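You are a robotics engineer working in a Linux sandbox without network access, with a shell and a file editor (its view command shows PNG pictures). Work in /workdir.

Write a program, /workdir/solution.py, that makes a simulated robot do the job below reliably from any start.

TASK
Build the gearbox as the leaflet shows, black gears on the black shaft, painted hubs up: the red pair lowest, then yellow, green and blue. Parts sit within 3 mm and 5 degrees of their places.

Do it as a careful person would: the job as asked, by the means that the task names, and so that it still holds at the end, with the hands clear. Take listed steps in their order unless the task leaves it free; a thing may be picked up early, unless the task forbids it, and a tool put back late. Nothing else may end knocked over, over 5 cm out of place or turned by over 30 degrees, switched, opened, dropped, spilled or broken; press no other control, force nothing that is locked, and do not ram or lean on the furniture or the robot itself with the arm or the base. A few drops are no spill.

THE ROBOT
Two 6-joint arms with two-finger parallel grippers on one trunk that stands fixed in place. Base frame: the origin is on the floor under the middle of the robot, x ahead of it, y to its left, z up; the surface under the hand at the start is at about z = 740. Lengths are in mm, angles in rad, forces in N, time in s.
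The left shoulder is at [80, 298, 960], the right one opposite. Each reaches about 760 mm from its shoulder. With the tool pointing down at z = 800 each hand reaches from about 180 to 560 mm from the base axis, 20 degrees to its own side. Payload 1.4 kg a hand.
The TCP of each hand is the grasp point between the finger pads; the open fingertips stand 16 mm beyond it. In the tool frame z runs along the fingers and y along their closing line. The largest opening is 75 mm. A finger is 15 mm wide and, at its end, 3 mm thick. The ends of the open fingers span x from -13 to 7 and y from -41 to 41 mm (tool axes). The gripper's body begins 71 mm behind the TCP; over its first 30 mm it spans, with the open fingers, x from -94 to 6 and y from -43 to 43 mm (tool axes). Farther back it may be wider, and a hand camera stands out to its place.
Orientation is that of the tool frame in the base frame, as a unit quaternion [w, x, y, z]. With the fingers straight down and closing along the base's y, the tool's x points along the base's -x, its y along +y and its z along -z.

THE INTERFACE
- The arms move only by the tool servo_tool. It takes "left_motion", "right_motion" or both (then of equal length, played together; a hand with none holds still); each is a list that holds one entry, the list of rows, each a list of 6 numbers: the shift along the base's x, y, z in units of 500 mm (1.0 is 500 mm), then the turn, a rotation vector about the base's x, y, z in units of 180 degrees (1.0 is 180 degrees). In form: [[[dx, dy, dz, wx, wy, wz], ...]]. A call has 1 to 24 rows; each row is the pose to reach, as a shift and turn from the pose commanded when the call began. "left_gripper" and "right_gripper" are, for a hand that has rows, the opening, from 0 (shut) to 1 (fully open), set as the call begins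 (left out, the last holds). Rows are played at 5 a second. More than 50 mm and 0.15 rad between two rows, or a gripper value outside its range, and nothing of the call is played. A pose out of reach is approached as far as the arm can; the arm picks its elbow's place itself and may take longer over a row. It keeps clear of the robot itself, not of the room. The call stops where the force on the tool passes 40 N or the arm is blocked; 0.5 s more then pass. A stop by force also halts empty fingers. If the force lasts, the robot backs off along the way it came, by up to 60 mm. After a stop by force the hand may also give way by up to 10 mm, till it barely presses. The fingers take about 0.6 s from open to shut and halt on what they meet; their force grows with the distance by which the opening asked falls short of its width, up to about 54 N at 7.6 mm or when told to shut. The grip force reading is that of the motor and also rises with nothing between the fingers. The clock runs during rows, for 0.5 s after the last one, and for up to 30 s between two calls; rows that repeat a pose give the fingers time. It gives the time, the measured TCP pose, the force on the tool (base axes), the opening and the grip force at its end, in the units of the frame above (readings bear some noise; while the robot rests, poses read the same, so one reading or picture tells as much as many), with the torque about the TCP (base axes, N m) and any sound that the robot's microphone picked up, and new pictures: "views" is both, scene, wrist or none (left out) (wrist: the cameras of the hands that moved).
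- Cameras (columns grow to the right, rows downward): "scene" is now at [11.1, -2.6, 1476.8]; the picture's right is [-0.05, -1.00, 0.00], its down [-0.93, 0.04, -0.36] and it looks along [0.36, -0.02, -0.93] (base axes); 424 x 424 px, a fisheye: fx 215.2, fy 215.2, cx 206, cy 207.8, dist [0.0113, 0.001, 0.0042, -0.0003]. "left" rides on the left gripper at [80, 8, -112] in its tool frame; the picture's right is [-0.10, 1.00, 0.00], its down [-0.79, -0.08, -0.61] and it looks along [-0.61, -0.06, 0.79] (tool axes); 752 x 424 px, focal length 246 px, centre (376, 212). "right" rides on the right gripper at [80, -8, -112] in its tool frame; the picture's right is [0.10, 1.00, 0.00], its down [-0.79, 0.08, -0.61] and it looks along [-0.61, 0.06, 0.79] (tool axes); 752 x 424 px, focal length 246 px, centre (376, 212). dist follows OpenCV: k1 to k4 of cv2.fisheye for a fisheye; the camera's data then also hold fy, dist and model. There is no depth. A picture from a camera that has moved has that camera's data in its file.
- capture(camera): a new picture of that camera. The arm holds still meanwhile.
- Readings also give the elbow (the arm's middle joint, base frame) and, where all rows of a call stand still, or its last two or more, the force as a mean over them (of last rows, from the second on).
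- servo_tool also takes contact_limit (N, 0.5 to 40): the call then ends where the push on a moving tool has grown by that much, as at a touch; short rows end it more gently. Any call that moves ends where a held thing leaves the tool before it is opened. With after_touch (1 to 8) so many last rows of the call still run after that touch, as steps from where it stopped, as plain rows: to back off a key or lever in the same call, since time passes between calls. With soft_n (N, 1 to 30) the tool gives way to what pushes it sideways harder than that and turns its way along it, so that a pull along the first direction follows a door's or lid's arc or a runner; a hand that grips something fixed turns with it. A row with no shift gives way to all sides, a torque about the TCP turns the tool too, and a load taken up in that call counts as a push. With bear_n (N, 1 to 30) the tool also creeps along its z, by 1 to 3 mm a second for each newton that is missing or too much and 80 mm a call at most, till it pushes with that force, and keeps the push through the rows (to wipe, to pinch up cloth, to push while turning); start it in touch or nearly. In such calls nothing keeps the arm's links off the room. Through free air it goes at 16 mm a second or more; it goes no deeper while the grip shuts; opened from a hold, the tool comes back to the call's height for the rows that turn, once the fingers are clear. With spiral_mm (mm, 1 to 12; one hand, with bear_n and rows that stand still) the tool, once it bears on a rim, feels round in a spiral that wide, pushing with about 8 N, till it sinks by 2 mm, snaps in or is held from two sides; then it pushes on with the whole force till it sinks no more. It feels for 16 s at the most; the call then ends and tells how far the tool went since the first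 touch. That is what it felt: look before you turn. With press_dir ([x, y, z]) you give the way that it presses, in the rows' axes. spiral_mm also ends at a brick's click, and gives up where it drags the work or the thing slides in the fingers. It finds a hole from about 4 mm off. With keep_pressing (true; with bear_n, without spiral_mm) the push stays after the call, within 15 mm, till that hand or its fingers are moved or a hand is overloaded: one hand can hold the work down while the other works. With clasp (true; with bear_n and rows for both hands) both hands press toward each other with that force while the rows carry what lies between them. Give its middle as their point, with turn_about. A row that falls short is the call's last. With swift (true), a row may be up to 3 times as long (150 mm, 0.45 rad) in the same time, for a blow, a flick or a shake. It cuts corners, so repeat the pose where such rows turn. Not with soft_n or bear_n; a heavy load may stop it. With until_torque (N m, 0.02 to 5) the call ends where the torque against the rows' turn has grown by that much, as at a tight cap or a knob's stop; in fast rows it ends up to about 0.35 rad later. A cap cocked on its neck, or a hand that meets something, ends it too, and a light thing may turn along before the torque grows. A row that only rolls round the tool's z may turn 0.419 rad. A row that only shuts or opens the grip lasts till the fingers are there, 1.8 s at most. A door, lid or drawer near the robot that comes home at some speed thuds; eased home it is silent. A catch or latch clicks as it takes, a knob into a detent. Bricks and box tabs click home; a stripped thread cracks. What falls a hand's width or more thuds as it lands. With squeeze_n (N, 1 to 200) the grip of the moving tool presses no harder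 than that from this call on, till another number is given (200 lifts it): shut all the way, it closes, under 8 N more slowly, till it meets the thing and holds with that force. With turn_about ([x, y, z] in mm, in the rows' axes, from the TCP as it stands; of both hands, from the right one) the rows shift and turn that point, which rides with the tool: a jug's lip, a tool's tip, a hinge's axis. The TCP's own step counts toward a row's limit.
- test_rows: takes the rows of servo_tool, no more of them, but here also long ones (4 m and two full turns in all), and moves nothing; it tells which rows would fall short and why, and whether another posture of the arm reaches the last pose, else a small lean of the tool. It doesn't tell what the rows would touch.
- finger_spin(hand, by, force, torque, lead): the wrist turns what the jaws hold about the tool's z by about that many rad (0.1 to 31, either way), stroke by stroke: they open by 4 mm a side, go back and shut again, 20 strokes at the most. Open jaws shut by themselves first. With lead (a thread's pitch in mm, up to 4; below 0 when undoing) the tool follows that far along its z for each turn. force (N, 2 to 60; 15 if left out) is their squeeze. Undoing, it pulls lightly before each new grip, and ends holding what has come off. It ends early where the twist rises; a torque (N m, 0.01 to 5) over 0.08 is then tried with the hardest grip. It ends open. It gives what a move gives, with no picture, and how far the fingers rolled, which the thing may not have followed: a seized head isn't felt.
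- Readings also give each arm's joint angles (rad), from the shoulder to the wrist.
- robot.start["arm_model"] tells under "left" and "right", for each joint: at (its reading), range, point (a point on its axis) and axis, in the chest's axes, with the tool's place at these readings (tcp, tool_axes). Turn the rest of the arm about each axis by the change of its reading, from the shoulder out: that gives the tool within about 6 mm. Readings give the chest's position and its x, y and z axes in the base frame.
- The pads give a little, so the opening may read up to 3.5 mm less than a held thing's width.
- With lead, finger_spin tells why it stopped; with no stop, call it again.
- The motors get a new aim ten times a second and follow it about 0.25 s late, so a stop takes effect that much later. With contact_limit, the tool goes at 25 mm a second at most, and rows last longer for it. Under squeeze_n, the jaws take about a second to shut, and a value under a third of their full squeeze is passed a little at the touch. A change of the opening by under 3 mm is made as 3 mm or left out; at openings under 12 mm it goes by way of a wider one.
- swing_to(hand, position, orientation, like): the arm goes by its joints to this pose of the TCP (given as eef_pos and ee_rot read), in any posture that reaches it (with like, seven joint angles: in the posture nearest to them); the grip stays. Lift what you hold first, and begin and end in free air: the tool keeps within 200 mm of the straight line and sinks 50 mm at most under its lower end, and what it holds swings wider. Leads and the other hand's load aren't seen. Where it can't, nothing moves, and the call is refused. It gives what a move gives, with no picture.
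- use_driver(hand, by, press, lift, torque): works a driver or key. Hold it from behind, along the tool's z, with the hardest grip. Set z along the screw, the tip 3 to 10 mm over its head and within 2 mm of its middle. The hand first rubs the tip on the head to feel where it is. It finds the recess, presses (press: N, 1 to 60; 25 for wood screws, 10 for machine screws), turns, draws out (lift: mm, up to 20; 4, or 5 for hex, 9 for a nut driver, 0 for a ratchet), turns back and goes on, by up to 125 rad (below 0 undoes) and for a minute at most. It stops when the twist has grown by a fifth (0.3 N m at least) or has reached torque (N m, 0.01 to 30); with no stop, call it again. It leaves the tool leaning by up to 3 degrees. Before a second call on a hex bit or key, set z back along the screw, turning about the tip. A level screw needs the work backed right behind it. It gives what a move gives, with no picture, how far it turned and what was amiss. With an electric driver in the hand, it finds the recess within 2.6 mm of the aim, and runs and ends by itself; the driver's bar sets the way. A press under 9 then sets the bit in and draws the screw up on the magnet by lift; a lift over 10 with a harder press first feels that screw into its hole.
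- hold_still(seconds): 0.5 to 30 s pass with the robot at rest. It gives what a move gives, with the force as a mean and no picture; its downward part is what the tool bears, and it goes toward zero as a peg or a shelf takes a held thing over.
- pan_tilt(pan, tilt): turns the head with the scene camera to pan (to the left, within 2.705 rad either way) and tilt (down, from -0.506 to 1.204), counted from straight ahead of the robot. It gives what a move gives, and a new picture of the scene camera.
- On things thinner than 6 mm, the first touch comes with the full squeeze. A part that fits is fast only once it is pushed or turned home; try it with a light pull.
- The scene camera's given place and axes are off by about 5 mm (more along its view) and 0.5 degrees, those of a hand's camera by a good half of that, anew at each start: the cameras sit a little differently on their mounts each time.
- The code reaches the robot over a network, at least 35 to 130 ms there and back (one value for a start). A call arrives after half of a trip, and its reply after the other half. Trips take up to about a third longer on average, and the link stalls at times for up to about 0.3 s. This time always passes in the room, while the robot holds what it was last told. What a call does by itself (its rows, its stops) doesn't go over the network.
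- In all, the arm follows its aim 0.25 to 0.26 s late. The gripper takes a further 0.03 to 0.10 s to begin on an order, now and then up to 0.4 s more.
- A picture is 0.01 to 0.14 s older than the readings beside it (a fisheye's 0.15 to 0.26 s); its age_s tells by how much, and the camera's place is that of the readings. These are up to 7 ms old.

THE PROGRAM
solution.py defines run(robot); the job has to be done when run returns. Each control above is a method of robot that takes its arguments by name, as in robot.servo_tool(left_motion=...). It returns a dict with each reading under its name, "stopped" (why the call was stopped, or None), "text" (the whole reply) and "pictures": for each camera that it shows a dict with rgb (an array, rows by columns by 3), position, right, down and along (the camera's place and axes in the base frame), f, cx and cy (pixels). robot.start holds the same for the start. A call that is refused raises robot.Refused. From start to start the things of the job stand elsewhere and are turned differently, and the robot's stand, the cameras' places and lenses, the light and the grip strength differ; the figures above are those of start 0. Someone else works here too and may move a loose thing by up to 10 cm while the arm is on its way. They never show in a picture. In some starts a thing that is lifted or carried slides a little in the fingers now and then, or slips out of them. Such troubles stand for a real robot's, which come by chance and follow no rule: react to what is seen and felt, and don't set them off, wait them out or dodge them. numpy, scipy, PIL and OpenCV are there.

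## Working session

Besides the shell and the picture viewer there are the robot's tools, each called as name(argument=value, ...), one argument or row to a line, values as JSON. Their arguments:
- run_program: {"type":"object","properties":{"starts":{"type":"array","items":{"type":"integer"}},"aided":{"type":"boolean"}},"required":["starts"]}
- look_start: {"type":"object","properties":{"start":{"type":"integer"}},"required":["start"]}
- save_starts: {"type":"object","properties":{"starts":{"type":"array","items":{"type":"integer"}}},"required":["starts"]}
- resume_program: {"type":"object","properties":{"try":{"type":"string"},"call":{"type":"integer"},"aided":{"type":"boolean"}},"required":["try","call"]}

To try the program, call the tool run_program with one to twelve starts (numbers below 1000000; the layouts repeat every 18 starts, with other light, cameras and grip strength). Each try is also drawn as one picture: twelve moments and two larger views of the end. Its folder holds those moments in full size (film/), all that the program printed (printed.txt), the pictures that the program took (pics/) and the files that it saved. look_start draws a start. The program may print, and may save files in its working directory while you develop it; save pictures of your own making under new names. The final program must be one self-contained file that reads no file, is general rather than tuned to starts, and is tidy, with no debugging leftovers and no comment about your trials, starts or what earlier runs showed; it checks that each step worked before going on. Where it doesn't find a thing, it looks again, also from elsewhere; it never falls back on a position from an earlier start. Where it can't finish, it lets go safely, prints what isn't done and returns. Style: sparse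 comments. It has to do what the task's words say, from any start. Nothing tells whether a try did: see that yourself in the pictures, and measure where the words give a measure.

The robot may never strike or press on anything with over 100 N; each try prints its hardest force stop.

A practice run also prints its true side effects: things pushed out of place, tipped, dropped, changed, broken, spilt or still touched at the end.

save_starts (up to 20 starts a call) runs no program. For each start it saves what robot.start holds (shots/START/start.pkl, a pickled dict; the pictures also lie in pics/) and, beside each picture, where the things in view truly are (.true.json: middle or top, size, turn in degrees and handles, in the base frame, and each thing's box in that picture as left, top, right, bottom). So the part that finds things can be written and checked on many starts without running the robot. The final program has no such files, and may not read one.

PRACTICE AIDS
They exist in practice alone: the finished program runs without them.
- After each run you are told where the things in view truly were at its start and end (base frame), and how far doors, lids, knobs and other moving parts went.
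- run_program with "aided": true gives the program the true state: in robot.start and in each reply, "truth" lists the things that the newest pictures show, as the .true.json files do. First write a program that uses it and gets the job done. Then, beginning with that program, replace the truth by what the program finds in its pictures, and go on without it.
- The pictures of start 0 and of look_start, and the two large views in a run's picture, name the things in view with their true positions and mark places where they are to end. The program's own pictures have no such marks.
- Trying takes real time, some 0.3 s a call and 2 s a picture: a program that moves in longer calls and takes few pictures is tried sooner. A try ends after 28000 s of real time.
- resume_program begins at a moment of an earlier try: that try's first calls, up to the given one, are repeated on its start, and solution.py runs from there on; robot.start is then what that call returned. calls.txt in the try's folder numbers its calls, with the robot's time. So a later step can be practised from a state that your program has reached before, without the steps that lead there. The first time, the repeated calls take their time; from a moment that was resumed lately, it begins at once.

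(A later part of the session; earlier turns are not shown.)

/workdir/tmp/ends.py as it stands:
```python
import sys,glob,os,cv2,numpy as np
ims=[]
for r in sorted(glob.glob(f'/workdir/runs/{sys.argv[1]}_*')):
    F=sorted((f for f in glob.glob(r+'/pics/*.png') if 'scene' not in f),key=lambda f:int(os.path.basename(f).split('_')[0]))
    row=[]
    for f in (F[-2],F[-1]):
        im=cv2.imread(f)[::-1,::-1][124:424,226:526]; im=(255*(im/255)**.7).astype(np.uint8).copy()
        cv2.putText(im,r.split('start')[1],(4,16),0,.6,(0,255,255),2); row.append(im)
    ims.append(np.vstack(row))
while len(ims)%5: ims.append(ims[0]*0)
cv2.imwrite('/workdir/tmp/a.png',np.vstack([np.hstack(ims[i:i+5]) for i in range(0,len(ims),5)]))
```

run_program(
  starts=[661322,782934,985257,394210,909283,653795,421168,545023,493553,798573,913336,650867],
)

```text
start 661322: the program ran to its end; ended at 867 s after 394 calls; force stops 0; side effects: none; picture: runs/054_start661322/film.png
truly, at the start (base frame, mm): ball bearing middle [411.0, 108.0, 759.0], turned 87.0 degrees; main shaft middle [624.0, 160.0, 804.0], turned -90.0 degrees; thrust washer middle [624.0, 235.0, 763.0], turned -90.0 degrees; dowel pin middle [422.0, 68.0, 765.0], turned 73.0 degrees; ball bearing middle [372.0, -113.0, 759.0], turned -179.0 degrees; thrust washer middle [624.0, -215.0, 763.0], turned -90.0 degrees; dowel pin middle [577.0, -262.0, 765.0], turned 51.0 degrees; smallest black gear middle [350.0, 216.0, 760.0], turned 173.0 degrees; largest silver gear middle [357.0, -312.0, 760.0], turned 165.0 degrees; small black gear middle [424.0, 175.0, 760.0], turned -111.0 degrees; large silver gear middle [658.0, -303.0, 760.0], turned 166.0 degrees; large black gear middle [638.0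, 344.0, 760.0], turned 171.0 degrees; small silver gear middle [537.0, -378.0, 760.0], turned -99.0 degrees; largest black gear middle [450.0, 443.0, 755.0], turned -118.0 degrees; smallest silver gear middle [390.0, -34.0, 760.0], turned -20.0 degrees; shift drum middle [494.0, -318.0, 799.0], turned -166.0 degrees
truly, at the end (base frame, mm): main shaft middle [519.0, 31.0, 818.0], turned -110.0 degrees; dowel pin middle [519.0, 84.0, 846.0], turned 87.0 degrees; output shaft middle [519.0, -11.0, 815.0], turned -70.0 degrees; dowel pin middle [519.0, -64.0, 846.0], turned 68.0 degrees; largest silver gear middle [519.0, -11.0, 795.0], turned -116.0 degrees; small black gear middle [519.0, 31.0, 808.0], turned -149.0 degrees; large silver gear middle [519.0, -11.0, 808.0], turned -105.0 degrees; large black gear middle [519.0, 31.0, 821.0], turned 116.0 degrees; small silver gear middle [519.0, -11.0, 821.0], turned -12.0 degrees; largest black gear middle [519.0, 31.0, 834.0], turned 124.0 degrees; smallest silver gear middle [519.0, -11.0, 834.0], turned -2.0 degrees; shift drum middle [569.0, 10.0, 815.0], turned -109.0 degrees; end plate middle [541.0, 9.0, 851.0], turned -90.0 degrees
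The gearbox is built.

start 782934: the program ran to its end; ended at 965 s after 425 calls; force stops 0; side effects: none; picture: runs/054_start782934/film.png
truly, at the start (base frame, mm): ball bearing middle [540.0, 303.0, 759.0], turned -39.0 degrees; main shaft middle [624.0, 210.0, 804.0], turned -90.0 degrees; thrust washer middle [624.0, 285.0, 763.0], turned -90.0 degrees; dowel pin middle [420.0, 187.0, 765.0], turned -110.0 degrees; ball bearing middle [482.0, -284.0, 759.0], turned 64.0 degrees; output shaft middle [624.0, -90.0, 801.0], turned -90.0 degrees; thrust washer middle [624.0, -165.0, 763.0], turned -90.0 degrees; smallest black gear middle [589.0, 458.0, 760.0], turned -124.0 degrees; largest silver gear middle [412.0, -110.0, 760.0], turned -25.0 degrees; small black gear middle [343.0, 185.0, 760.0], turned -110.0 degrees; large silver gear middle [384.0, 19.0, 760.0], turned 68.0 degrees; large black gear middle [553.0, 216.0, 760.0], turned -5.0 degrees; small silver gear middle [594.0, -330.0, 760.0], turned -69.0 degrees; largest black gear middle [332.0, 261.0, 757.0], turned -115.0 degrees; smallest silver gear middle [330.0, -218.0, 756.0], turned -151.0 degrees; shift drum middle [489.0, -107.0, 799.0], turned -171.0 degrees
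truly, at the end (base frame, mm): ball bearing middle [519.0, 81.0, 783.0], turned 116.0 degrees; main shaft middle [519.0, 81.0, 818.0], turned -100.0 degrees; dowel pin middle [520.0, 134.0, 846.0], turned -118.0 degrees; output shaft middle [519.0, 39.0, 815.0], turned -71.0 degrees; dowel pin middle [520.0, -14.0, 846.0], turned -154.0 degrees; smallest black gear middle [519.0, 81.0, 795.0], turned 143.0 degrees; largest silver gear middle [519.0, 39.0, 795.0], turned 13.0 degrees; small black gear middle [519.0, 81.0, 808.0], turned -146.0 degrees; large silver gear middle [519.0, 39.0, 808.0], turned 80.0 degrees; large black gear middle [519.0, 81.0, 821.0], turned -52.0 degrees; small silver gear middle [520.0, 39.0, 821.0], turned -13.0 degrees; largest black gear middle [519.0, 81.0, 834.0], turned -174.0 degrees; smallest silver gear middle [519.0, 39.0, 834.0], turned -134.0 degrees; shift drum middle [569.0, 60.0, 814.0], turned -133.0 degrees; end plate middle [541.0, 60.0, 851.0], turned -90.0 degrees
The gearbox is built.

start 985257: the program ran to its end; ended at 995 s after 426 calls; force stops 0; side effects: none; picture: runs/054_start985257/film.png
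truly, at the start (base frame, mm): ball bearing middle [415.0, 136.0, 759.0], turned 14.0 degrees; main shaft middle [624.0, 110.0, 804.0], turned -90.0 degrees; thrust washer middle [624.0, 185.0, 763.0], turned -90.0 degrees; dowel pin middle [475.0, 139.0, 765.0], turned -99.0 degrees; ball bearing middle [395.0, -376.0, 759.0], turned -1.0 degrees; output shaft middle [624.0, -190.0, 801.0], turned -90.0 degrees; thrust washer middle [624.0, -265.0, 763.0], turned -90.0 degrees; dowel pin middle [400.0, -72.0, 765.0], turned -159.0 degrees; smallest black gear middle [302.0, 192.0, 746.0], turned 88.0 degrees; largest silver gear middle [580.0, -434.0, 760.0], turned -148.0 degrees; small black gear middle [347.0, 28.0, 760.0], turned -15.0 degrees; large silver gear middle [402.0, -208.0, 760.0], turned 168.0 degrees; large black gear middle [601.0, 293.0, 760.0], turned -18.0 degrees; small silver gear middle [564.0, -230.0, 760.0], turned -138.0 degrees; largest black gear middle [572.0, 217.0, 760.0], turned 20.0 degrees; smallest silver gear middle [659.0, -77.0, 760.0], turned -7.0 degrees
truly, at the end (base frame, mm): ball bearing middle [519.0, -19.0, 783.0], turned -15.0 degrees; main shaft middle [519.0, -19.0, 818.0], turned -100.0 degrees; dowel pin middle [519.0, 34.0, 846.0], turned -110.0 degrees; output shaft middle [519.0, -61.0, 815.0], turned -79.0 degrees; dowel pin middle [519.0, -114.0, 846.0], turned -172.0 degrees; smallest black gear middle [519.0, -19.0, 795.0], turned -89.0 degrees; largest silver gear middle [519.0, -61.0, 795.0], turned -69.0 degrees; small black gear middle [519.0, -19.0, 808.0], turned -30.0 degrees; large silver gear middle [519.0, -61.0, 808.0], turned -144.0 degrees; large black gear middle [519.0, -19.0, 821.0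], turned -72.0 degrees; small silver gear middle [519.0, -61.0, 821.0], turned -94.0 degrees; largest black gear middle [519.0, -19.0, 834.0], turned -8.0 degrees; smallest silver gear middle [519.0, -61.0, 834.0], turned -3.0 degrees; shift drum middle [569.0, -40.0, 814.0], turned 117.0 degrees; end plate middle [541.0, -40.0, 851.0], turned -90.0 degrees
The gearbox is built.

start 394210: the program ran to its end; ended at 870 s after 396 calls; force stops 0; side effects: none; picture: runs/054_start394210/film.png
truly, at the start (base frame, mm): ball bearing middle [402.0, 126.0, 759.0], turned 80.0 degrees; main shaft middle [624.0, 10.0, 804.0], turned -90.0 degrees; ball bearing middle [343.0, -302.0, 759.0], turned 134.0 degrees; output shaft middle [624.0, -290.0, 801.0], turned -90.0 degrees; thrust washer middle [624.0, -365.0, 763.0], turned -90.0 degrees; dowel pin middle [552.0, -401.0, 765.0], turned -172.0 degrees; smallest black gear middle [343.0, 137.0, 760.0], turned -127.0 degrees; largest silver gear middle [549.0, -538.0, 760.0], turned 171.0 degrees; small black gear middle [331.0, 88.0, 755.0], turned -165.0 degrees; large silver gear middle [496.0, -314.0, 760.0], turned -141.0 degrees; large black gear middle [340.0, 36.0, 760.0], turned 178.0 degrees; small silver gear middle [527.0, -451.0, 760.0], turned -4.0 degrees; largest black gear middle [653.0, -55.0, 760.0], turned 91.0 degrees; smallest silver gear middle [386.0, -152.0, 760.0], turned 72.0 degrees; shift drum middle [467.0, -457.0, 799.0], turned 81.0 degrees; end plate middle [459.0, 211.0, 770.0], turned 0.0 degrees
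truly, at the end (base frame, mm): ball bearing middle [519.0, -119.0, 783.0], turned 27.0 degrees; main shaft middle [519.0, -119.0, 818.0], turned -101.0 degrees; dowel pin middle [519.0, -66.0, 846.0], turned -58.0 degrees; output shaft middle [519.0, -161.0, 815.0], turned -70.0 degrees; dowel pin middle [519.0, -214.0, 846.0], turned -155.0 degrees; smallest black gear middle [520.0, -119.0, 795.0], turned -130.0 degrees; largest silver gear middle [519.0, -161.0, 795.0], turned -99.0 degrees; small black gear middle [520.0, -119.0, 808.0], turned 86.0 degrees; large silver gear middle [519.0, -161.0, 808.0], turned -66.0 degrees; large black gear middle [520.0, -119.0, 821.0], turned 177.0 degrees; small silver gear middle [519.0, -161.0, 821.0], turned 82.0 degrees; largest black gear middle [520.0, -119.0, 834.0], turned 105.0 degrees; smallest silver gear middle [519.0, -161.0, 834.0], turned 115.0 degrees; shift drum middle [569.0, -141.0, 814.0], turned 118.0 degrees; end plate middle [540.0, -141.0, 851.0], turned -90.0 degrees; gearbox board middle [504.0, -140.0, 758.0], turned -90.0 degrees
Setback: stopped in row 19 (left hand): the held thing left the tool
Setback: stopped in row 5 (right hand): the held thing left the tool
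The gearbox is built.

start 909283: the program ran to its end; ended at 1005 s after 477 calls; force stops 0; side effects: none; picture: runs/054_start909283/film.png
truly, at the start (base frame, mm): ball bearing middle [521.0, 94.0, 759.0], turned -28.0 degrees; main shaft middle [624.0, 60.0, 804.0], turned -90.0 degrees; dowel pin middle [377.0, 21.0, 765.0], turned -159.0 degrees; ball bearing middle [462.0, -241.0, 759.0], turned 30.0 degrees; output shaft middle [624.0, -240.0, 801.0], turned -90.0 degrees; thrust washer middle [624.0, -315.0, 763.0], turned -90.0 degrees; dowel pin middle [480.0, -450.0, 765.0], turned 8.0 degrees; smallest black gear middle [572.0, 103.0, 760.0], turned 10.0 degrees; largest silver gear middle [538.0, -432.0, 760.0], turned 164.0 degrees; small black gear middle [640.0, 216.0, 760.0], turned -88.0 degrees; large silver gear middle [404.0, -80.0, 760.0], turned 147.0 degrees; large black gear middle [458.0, 57.0, 760.0], turned 12.0 degrees; small silver gear middle [531.0, -230.0, 760.0], turned -176.0 degrees; largest black gear middle [332.0, 165.0, 757.0], turned -66.0 degrees; smallest silver gear middle [444.0, -323.0, 760.0], turned 114.0 degrees; shift drum middle [354.0, -337.0, 799.0], turned -76.0 degrees
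truly, at the end (base frame, mm): ball bearing middle [520.0, -69.0, 783.0], turned -38.0 degrees; main shaft middle [519.0, -69.0, 818.0], turned -108.0 degrees; thrust washer middle [519.0, -70.0, 842.0], turned -110.0 degrees; output shaft middle [519.0, -111.0, 815.0], turned -80.0 degrees; thrust washer middle [519.0, -110.0, 842.0], turned -70.0 degrees; dowel pin middle [519.0, -164.0, 846.0], turned 46.0 degrees; smallest black gear middle [520.0, -69.0, 795.0], turned 14.0 degrees; largest silver gear middle [519.0, -111.0, 795.0], turned -110.0 degrees; small black gear middle [520.0, -69.0, 808.0], turned -72.0 degrees; large silver gear middle [519.0, -110.0, 808.0], turned -167.0 degrees; large black gear middle [519.0, -69.0, 821.0], turned 16.0 degrees; small silver gear middle [519.0, -111.0, 821.0], turned -58.0 degrees; largest black gear middle [519.0, -69.0, 834.0], turned -21.0 degrees; smallest silver gear middle [519.0, -111.0, 834.0], turned 170.0 degrees; shift drum middle [570.0, -90.0, 814.0], turned -67.0 degrees; end plate middle [540.0, -90.0, 851.0], turned -90.0 degrees
Setback: stopped in row 6 (right hand): the held thing left the tool
Setback: stopped in row 4 (right hand): the held thing left the tool
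The gearbox is built.

start 653795: the program ran to its end; ended at 824 s after 377 calls; force stops 0; side effects: none; picture: runs/054_start653795/film.png
truly, at the start (base frame, mm): ball bearing middle [355.0, 322.0, 759.0], turned 3.0 degrees; main shaft middle [624.0, 210.0, 804.0], turned -90.0 degrees; thrust washer middle [624.0, 285.0, 763.0], turned -90.0 degrees; dowel pin middle [392.0, 149.0, 765.0], turned 117.0 degrees; ball bearing middle [502.0, -314.0, 759.0], turned -160.0 degrees; output shaft middle [624.0, -90.0, 801.0], turned -90.0 degrees; thrust washer middle [624.0, -165.0, 763.0], turned -90.0 degrees; dowel pin middle [464.0, -181.0, 765.0], turned -98.0 degrees; smallest black gear middle [535.0, 196.0, 760.0], turned 84.0 degrees; largest silver gear middle [452.0, -239.0, 760.0], turned 171.0 degrees; small black gear middle [659.0, 381.0, 760.0], turned 173.0 degrees; large silver gear middle [350.0, 79.0, 760.0], turned 14.0 degrees; large black gear middle [459.0, 330.0, 760.0], turned 40.0 degrees; small silver gear middle [579.0, -306.0, 760.0], turned 82.0 degrees; largest black gear middle [342.0, 181.0, 760.0], turned 103.0 degrees; smallest silver gear middle [356.0, -75.0, 760.0], turned 143.0 degrees
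truly, at the end (base frame, mm): main shaft middle [519.0, 81.0, 818.0], turned -100.0 degrees; dowel pin middle [520.0, 134.0, 846.0], turned 126.0 degrees; output shaft middle [519.0, 39.0, 815.0], turned -69.0 degrees; dowel pin middle [519.0, -14.0, 846.0], turned -85.0 degrees; largest silver gear middle [519.0, 39.0, 795.0], turned -124.0 degrees; small black gear middle [519.0, 81.0, 808.0], turned 135.0 degrees; large silver gear middle [519.0, 39.0, 808.0], turned 27.0 degrees; large black gear middle [519.0, 81.0, 821.0], turned -15.0 degrees; small silver gear middle [519.0, 39.0, 821.0], turned 135.0 degrees; largest black gear middle [519.0, 81.0, 834.0], turned 87.0 degrees; smallest silver gear middle [519.0, 39.0, 834.0], turned 148.0 degrees; shift drum middle [569.0, 60.0, 814.0], turned 21.0 degrees; end plate middle [541.0, 59.0, 851.0], turned -90.0 degrees
The gearbox is built.

start 421168: the program ran to its end; ended at 948 s after 444 calls; force stops 0; side effects: none; picture: runs/054_start421168/film.png
truly, at the start (base frame, mm): ball bearing middle [520.0, 231.0, 759.0], turned -176.0 degrees; main shaft middle [674.0, 160.0, 804.0], turned -90.0 degrees; thrust washer middle [674.0, 235.0, 763.0], turned -90.0 degrees; dowel pin middle [407.0, 211.0, 765.0], turned -169.0 degrees; ball bearing middle [382.0, -4.0, 755.0], turned -179.0 degrees; thrust washer middle [674.0, -215.0, 763.0], turned -90.0 degrees; dowel pin middle [454.0, 19.0, 765.0], turned 35.0 degrees; smallest black gear middle [437.0, 278.0, 760.0], turned 83.0 degrees; largest silver gear middle [524.0, -339.0, 760.0], turned -43.0 degrees; small black gear middle [709.0, 372.0, 760.0], turned 76.0 degrees; large silver gear middle [384.0, -242.0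, 759.0], turned -26.0 degrees; large black gear middle [544.0, 167.0, 760.0], turned 47.0 degrees; small silver gear middle [624.0, -296.0, 760.0], turned 59.0 degrees; largest black gear middle [410.0, 96.0, 760.0], turned -117.0 degrees; smallest silver gear middle [734.0, -351.0, 754.0], turned 105.0 degrees; shift drum middle [460.0, -188.0, 799.0], turned 44.0 degrees
truly, at the end (base frame, mm): main shaft middle [569.0, 31.0, 818.0], turned -110.0 degrees; dowel pin middle [569.0, 84.0, 846.0], turned -179.0 degrees; output shaft middle [569.0, -11.0, 815.0], turned -80.0 degrees; dowel pin middle [569.0, -64.0, 846.0], turned 18.0 degrees; largest silver gear middle [569.0, -11.0, 795.0], turned 18.0 degrees; large silver gear middle [569.0, -11.0, 808.0], turned 48.0 degrees; large black gear middle [570.0, 31.0, 821.0], turned 9.0 degrees; small silver gear middle [569.0, -11.0, 821.0], turned 109.0 degrees; largest black gear middle [569.0, 31.0, 834.0], turned -112.0 degrees; smallest silver gear middle [569.0, -11.0, 834.0], turned 157.0 degrees; shift drum middle [619.0, 10.0, 814.0], turned 68.0 degrees; end plate middle [591.0, 9.0, 851.0], turned -90.0 degrees
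Setback: no silver gear with the blue hub can be taken
The gearbox is built.

start 545023: the program ran to its end; ended at 1148 s after 520 calls; force stops 0; side effects: none; picture: runs/054_start545023/film.png
truly, at the start (base frame, mm): ball bearing middle [384.0, -34.0, 759.0], turned -76.0 degrees; main shaft middle [624.0, 60.0, 804.0], turned -90.0 degrees; dowel pin middle [484.0, 145.0, 765.0], turned -2.0 degrees; ball bearing middle [375.0, -168.0, 759.0], turned 155.0 degrees; output shaft middle [624.0, -240.0, 801.0], turned -90.0 degrees; thrust washer middle [624.0, -315.0, 763.0], turned -90.0 degrees; dowel pin middle [325.0, -338.0, 751.0], turned -61.0 degrees; smallest black gear middle [431.0, 342.0, 752.0], turned 178.0 degrees; largest silver gear middle [506.0, -414.0, 760.0], turned 102.0 degrees; small black gear middle [448.0, 50.0, 760.0], turned 76.0 degrees; large silver gear middle [345.0, -395.0, 760.0], turned 36.0 degrees; large black gear middle [586.0, 281.0, 760.0], turned -38.0 degrees; small silver gear middle [681.0, -432.0, 756.0], turned -70.0 degrees; largest black gear middle [354.0, 47.0, 760.0], turned -36.0 degrees; smallest silver gear middle [327.0, -243.0, 755.0], turned 15.0 degrees; shift drum middle [585.0, -503.0, 799.0], turned 4.0 degrees
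truly, at the end (base frame, mm): ball bearing middle [519.0, -69.0, 783.0], turned 162.0 degrees; main shaft middle [519.0, -69.0, 818.0], turned -110.0 degrees; thrust washer middle [520.0, -69.0, 842.0], turned -120.0 degrees; output shaft middle [519.0, -111.0, 815.0], turned 60.0 degrees; thrust washer middle [519.0, -111.0, 842.0], turned -70.0 degrees; dowel pin middle [519.0, -164.0, 846.0], turned -37.0 degrees; smallest black gear middle [520.0, -69.0, 795.0], turned 49.0 degrees; largest silver gear middle [519.0, -111.0, 795.0], turned -171.0 degrees; small black gear middle [520.0, -69.0, 808.0], turned 106.0 degrees; large silver gear middle [519.0, -111.0, 808.0], turned 124.0 degrees; large black gear middle [519.0, -69.0, 821.0], turned -88.0 degrees; small silver gear middle [519.0, -111.0, 821.0], turned -14.0 degrees; largest black gear middle [519.0, -69.0, 834.0], turned -45.0 degrees; smallest silver gear middle [519.0, -111.0, 834.0], turned 62.0 degrees; shift drum middle [569.0, -90.0, 814.0], turned 35.0 degrees; end plate middle [540.0, -90.0, 851.0], turned -90.0 degrees
Setback: the silver shaft has slid in the fingers
Setback: stopped in row 11 (left hand): the held thing left the tool
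Setback: the fingers missed the silver gear with the green hub
Setback: stopped in row 6 (right hand): the held thing left the tool
Setback: stopped in row 6 (left hand): the held thing left the tool
The gearbox is built.

start 493553: the program ran to its end; ended at 949 s after 421 calls; force stops 0; side effects: none; picture: runs/054_start493553/film.png
truly, at the start (base frame, mm): ball bearing middle [551.0, 193.0, 759.0], turned -103.0 degrees; main shaft middle [624.0, 110.0, 804.0], turned -90.0 degrees; dowel pin middle [558.0, 148.0, 765.0], turned 84.0 degrees; ball bearing middle [334.0, -241.0, 756.0], turned 60.0 degrees; output shaft middle [624.0, -190.0, 801.0], turned -90.0 degrees; dowel pin middle [582.0, -435.0, 765.0], turned 156.0 degrees; smallest black gear middle [371.0, 173.0, 760.0], turned -164.0 degrees; largest silver gear middle [331.0, -326.0, 758.0], turned -127.0 degrees; small black gear middle [470.0, 241.0, 760.0], turned -94.0 degrees; large silver gear middle [331.0, -146.0, 757.0], turned -27.0 degrees; large black gear middle [605.0, 361.0, 760.0], turned 100.0 degrees; small silver gear middle [637.0, -429.0, 760.0], turned -172.0 degrees; largest black gear middle [459.0, 183.0, 760.0], turned -120.0 degrees; smallest silver gear middle [473.0, -384.0, 760.0], turned 83.0 degrees; shift drum middle [541.0, -392.0, 799.0], turned 25.0 degrees; end plate middle [459.0, 311.0, 770.0], turned 0.0 degrees
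truly, at the end (base frame, mm): ball bearing middle [519.0, -19.0, 783.0], turned -141.0 degrees; main shaft middle [519.0, -19.0, 818.0], turned -110.0 degrees; dowel pin middle [519.0, 34.0, 846.0], turned 73.0 degrees; output shaft middle [519.0, -61.0, 815.0], turned -70.0 degrees; dowel pin middle [519.0, -114.0, 846.0], turned -171.0 degrees; smallest black gear middle [520.0, -20.0, 795.0], turned 139.0 degrees; largest silver gear middle [519.0, -61.0, 795.0], turned -71.0 degrees; small black gear middle [519.0, -19.0, 808.0], turned 163.0 degrees; large silver gear middle [519.0, -61.0, 808.0], turned 65.0 degrees; large black gear middle [520.0, -19.0, 821.0], turned 45.0 degrees; small silver gear middle [519.0, -61.0, 821.0], turned -123.0 degrees; largest black gear middle [519.0, -19.0, 834.0], turned -146.0 degrees; smallest silver gear middle [519.0, -61.0, 834.0], turned 147.0 degrees; shift drum middle [569.0, -40.0, 814.0], turned 80.0 degrees; end plate middle [541.0, -40.0, 851.0], turned -90.0 degrees
The gearbox is built.

start 798573: the program ran to its end; ended at 963 s after 425 calls; force stops 0; side effects: none; picture: runs/054_start798573/film.png
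truly, at the start (base frame, mm): ball bearing middle [515.0, 299.0, 759.0], turned -179.0 degrees; main shaft middle [624.0, 210.0, 804.0], turned -90.0 degrees; thrust washer middle [624.0, 285.0, 763.0], turned -90.0 degrees; dowel pin middle [529.0, 250.0, 765.0], turned -44.0 degrees; ball bearing middle [505.0, -291.0, 759.0], turned 168.0 degrees; output shaft middle [624.0, -90.0, 801.0], turned -90.0 degrees; smallest black gear middle [306.0, 303.0, 746.0], turned 93.0 degrees; largest silver gear middle [391.0, -40.0, 760.0], turned 51.0 degrees; small black gear middle [582.0, 229.0, 760.0], turned 73.0 degrees; large silver gear middle [517.0, -144.0, 760.0], turned 173.0 degrees; large black gear middle [347.0, 125.0, 760.0], turned -72.0 degrees; small silver gear middle [326.0, -148.0, 755.0], turned 171.0 degrees; largest black gear middle [406.0, 140.0, 760.0], turned 91.0 degrees; smallest silver gear middle [628.0, -229.0, 760.0], turned 2.0 degrees; shift drum middle [391.0, -228.0, 799.0], turned -23.0 degrees; end plate middle [459.0, 411.0, 770.0], turned 0.0 degrees
truly, at the end (base frame, mm): ball bearing middle [519.0, 81.0, 783.0], turned 107.0 degrees; main shaft middle [519.0, 81.0, 818.0], turned -110.0 degrees; dowel pin middle [519.0, 134.0, 846.0], turned -56.0 degrees; output shaft middle [519.0, 39.0, 815.0], turned -70.0 degrees; dowel pin middle [519.0, -14.0, 846.0], turned 50.0 degrees; smallest black gear middle [519.0, 80.0, 795.0], turned -64.0 degrees; largest silver gear middle [519.0, 38.0, 795.0], turned 78.0 degrees; small black gear middle [519.0, 80.0, 808.0], turned 22.0 degrees; large silver gear middle [519.0, 38.0, 808.0], turned -125.0 degrees; large black gear middle [519.0, 81.0, 821.0], turned -91.0 degrees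; small silver gear middle [519.0, 39.0, 821.0], turned -139.0 degrees; largest black gear middle [519.0, 81.0, 834.0], turned 78.0 degrees; smallest silver gear middle [519.0, 39.0, 834.0], turned 25.0 degrees; shift drum middle [569.0, 60.0, 814.0], turned 4.0 degrees; end plate middle [540.0, 60.0, 851.0], turned -90.0 degrees
Setback: no dowel pin can be taken
The gearbox is built.

start 913336: the program ran to its end; ended at 836 s after 377 calls; force stops 0; side effects: none; picture: runs/054_start913336/film.png
truly, at the start (base frame, mm): ball bearing middle [465.0, 181.0, 759.0], turned -166.0 degrees; main shaft middle [624.0, 110.0, 804.0], turned -90.0 degrees; dowel pin middle [581.0, 280.0, 765.0], turned 22.0 degrees; ball bearing middle [363.0, -138.0, 759.0], turned -150.0 degrees; output shaft middle [624.0, -190.0, 801.0], turned -90.0 degrees; dowel pin middle [543.0, -394.0, 765.0], turned 111.0 degrees; smallest black gear middle [653.0, 295.0, 760.0], turned -46.0 degrees; largest silver gear middle [528.0, -247.0, 760.0], turned 64.0 degrees; small black gear middle [538.0, 197.0, 760.0], turned -141.0 degrees; large silver gear middle [391.0, -51.0, 760.0], turned -24.0 degrees; large black gear middle [386.0, 129.0, 760.0], turned -28.0 degrees; small silver gear middle [565.0, -344.0, 760.0], turned 5.0 degrees; largest black gear middle [548.0, 135.0, 760.0], turned 41.0 degrees; smallest silver gear middle [420.0, -215.0, 760.0], turned -11.0 degrees; shift drum middle [675.0, -344.0, 785.0], turned 73.0 degrees; end plate middle [459.0, 311.0, 770.0], turned 0.0 degrees
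truly, at the end (base frame, mm): ball bearing middle [519.0, -19.0, 783.0], turned 108.0 degrees; main shaft middle [519.0, -19.0, 818.0], turned -110.0 degrees; dowel pin middle [519.0, 34.0, 846.0], turned 1.0 degrees; output shaft middle [519.0, -61.0, 815.0], turned -70.0 degrees; dowel pin middle [519.0, -114.0, 846.0], turned 145.0 degrees; smallest black gear middle [519.0, -19.0, 795.0], turned -103.0 degrees; largest silver gear middle [519.0, -61.0, 795.0], turned 129.0 degrees; large silver gear middle [519.0, -61.0, 808.0], turned 6.0 degrees; large black gear middle [519.0, -19.0, 821.0], turned -48.0 degrees; small silver gear middle [519.0, -61.0, 821.0], turned 66.0 degrees; largest black gear middle [519.0, -19.0, 834.0], turned 25.0 degrees; smallest silver gear middle [519.0, -61.0, 834.0], turned 23.0 degrees; shift drum middle [569.0, -40.0, 814.0], turned 118.0 degrees; end plate middle [541.0, -40.0, 851.0], turned -90.0 degrees
The gearbox is built.

start 650867: the program ran to its end; ended at 1028 s after 456 calls; force stops 0; side effects: none; picture: runs/054_start650867/film.png
truly, at the start (base frame, mm): ball bearing middle [463.0, 134.0, 759.0], turned 35.0 degrees; main shaft middle [624.0, 110.0, 804.0], turned -90.0 degrees; thrust washer middle [624.0, 185.0, 763.0], turned -90.0 degrees; dowel pin middle [390.0, 232.0, 765.0], turned -126.0 degrees; ball bearing middle [516.0, -388.0, 759.0], turned 55.0 degrees; output shaft middle [624.0, -190.0, 801.0], turned -90.0 degrees; thrust washer middle [624.0, -265.0, 763.0], turned -90.0 degrees; dowel pin middle [641.0, -55.0, 765.0], turned 174.0 degrees; smallest black gear middle [584.0, 140.0, 760.0], turned -179.0 degrees; largest silver gear middle [342.0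, -196.0, 760.0], turned 18.0 degrees; small black gear middle [331.0, 22.0, 755.0], turned -35.0 degrees; large silver gear middle [370.0, -357.0, 760.0], turned -147.0 degrees; large black gear middle [534.0, 128.0, 760.0], turned -102.0 degrees; small silver gear middle [644.0, -422.0, 760.0], turned -93.0 degrees; largest black gear middle [343.0, 100.0, 760.0], turned -42.0 degrees; smallest silver gear middle [334.0, -73.0, 758.0], turned 153.0 degrees
truly, at the end (base frame, mm): ball bearing middle [519.0, -19.0, 783.0], turned -152.0 degrees; main shaft middle [519.0, -19.0, 818.0], turned -101.0 degrees; dowel pin middle [520.0, 34.0, 847.0], turned -147.0 degrees; output shaft middle [519.0, -61.0, 815.0], turned -71.0 degrees; dowel pin middle [520.0, -114.0, 846.0], turned 134.0 degrees; smallest black gear middle [519.0, -19.0, 795.0], turned 140.0 degrees; largest silver gear middle [519.0, -60.0, 795.0], turned 61.0 degrees; small black gear middle [519.0, -19.0, 808.0], turned -145.0 degrees; large silver gear middle [519.0, -61.0, 808.0], turned -73.0 degrees; large black gear middle [519.0, -18.0, 821.0], turned -133.0 degrees; small silver gear middle [519.0, -61.0, 821.0], turned -29.0 degrees; largest black gear middle [519.0, -18.0, 834.0], turned -51.0 degrees; smallest silver gear middle [519.0, -60.0, 834.0], turned 148.0 degrees; shift drum middle [570.0, -40.0, 814.0], turned -31.0 degrees; end plate middle [541.0, -39.0, 851.0], turned -90.0 degrees
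Setback: stopped in row 6 (left hand): the held thing left the tool
Setback: stopped in row 6 (right hand): the held thing left the tool
Setback: the black gear with the green hub has moved
The gearbox is built.
```

```bash
cd /workdir; python3 tmp/ends.py 054; python3 -c "
import cv2; im=cv2.imread('tmp/a.png'); cv2.imwrite('tmp/b.png',cv2.resize(im,None,fx=.7,fy=.7,interpolation=cv2.INTER_AREA))"; python3 tmp/hubs.py 054;  python3 -c "
import cv2; im=cv2.imread('tmp/a.png'); cv2.imwrite('tmp/a.png',cv2.resize(im,None,fx=.8,fy=.8,interpolation=cv2.INTER_AREA))"
```

```text
(no output)
```

View /workdir/tmp/b.png

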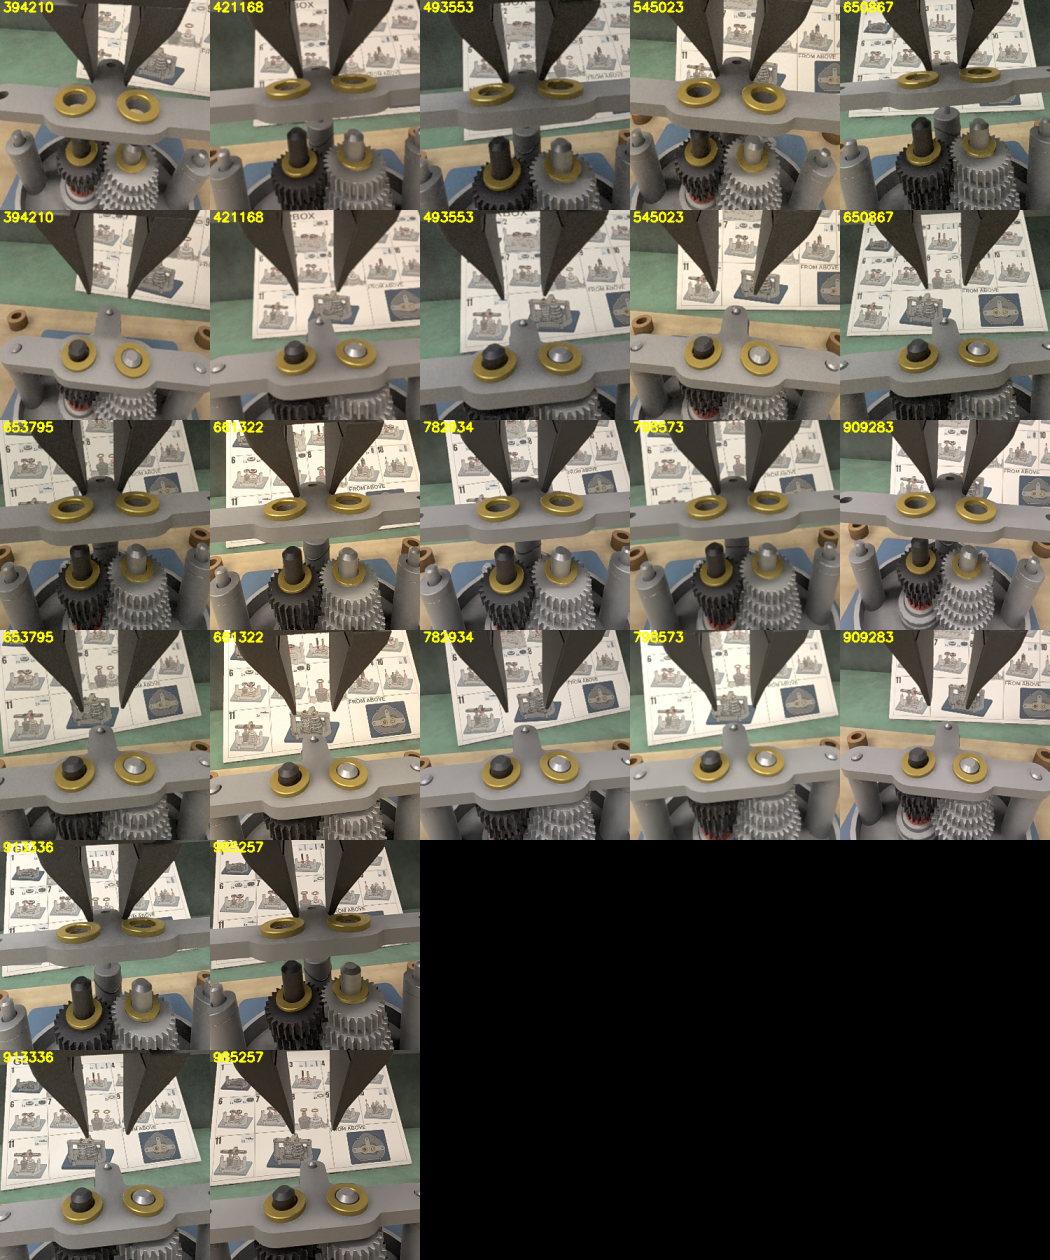

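View /workdir/tmp/a.png

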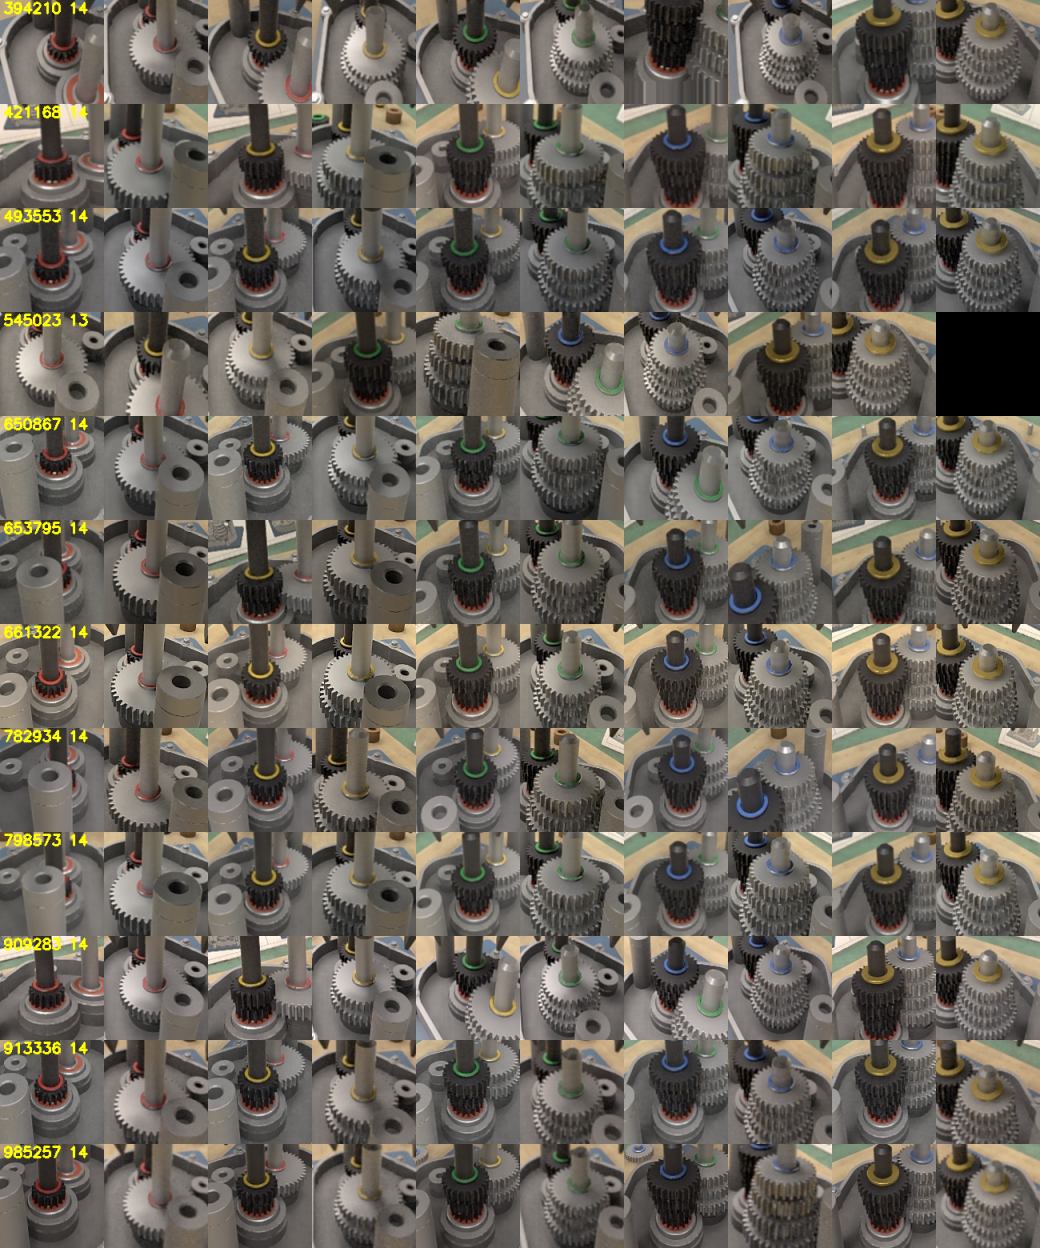

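```bash
cd /workdir && cmp solution.py tmp/final_v6.py && echo same && wc -l solution.py && python3 -m py_compile solution.py && echo compiled && grep -nE "open\(|pickle|np\.load|imread|imwrite|\.save\(|truth|start ?[0-9]|trial|debug|TODO" solution.py; grep -nE "^\s*(import|from) " solution.py; grep -c "#" solution.py; ls
```

```text
same
1856 solution.py
compiled
6:import cv2
7:import numpy as np
8:from scipy.spatial.transform import Rotation as Rot
20
__pycache__
dev
old
olddev
pics
runs
shots
solution.py
start0
tmp
```

```bash
cd /workdir && grep -nE "#|print\(" solution.py | cut -c1-200
```

```text
11:# ---- Poses and kinematics ----
110:# ---- Cameras and the board ----
112:# The board frame: origin on the board midway between the bearing seats, x away from the robot, z up.
191:# Slices of a finger along the tool's z: z, back edge, front edge, thickness.
425:    # Hues count against their surroundings, so that the colour of the light drops out.
440:# ---- One arm ----
442:# Unknowns of an arm: joint offsets, sag of joints 2 to 4, pose of the arm's foot, pose of the hand on the wrist.
643:# ---- The parts ----
646:# The point of the finger pads that a part's axis passes through, in the tool frame, and the same for a shallow grasp.
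771:# The two gears with blue hubs are nearly of one size.
879:# ---- Finding parts ----
881:# Ranges of warmth, hue and log brightness, in a picture balanced on the wooden board.
920:        # A gear's back has no paint near it; that of a black one may shine grey.
1143:# ---- Choosing grasps ----
1321:# ---- The job ----
1325:# Parts that come in holders; each is taken to be there only if it shows there.
1329:# The direction, in the tool frame, of the strip that a hand's camera sees below the fingers.
1592:        # Fingers that lose a disc may shut on the shaft that it was going onto.
1699:            # Leaning shafts lead the plate past the dowels; it draws them upright first.
1756:        # The empty places of these two have edges much like their own.
1779:            print(f'The {part.kind.name} shows only faintly in its place, but nowhere else.')
1823:            print('Setback:', trouble)
1840:        print(f'Not fitted ({self.trouble}): ' + ', '.join(undone) if undone else 'The gearbox is built.')
1846:                print(f'The {arm.name} arm could not be parked: {self.trouble}')
```

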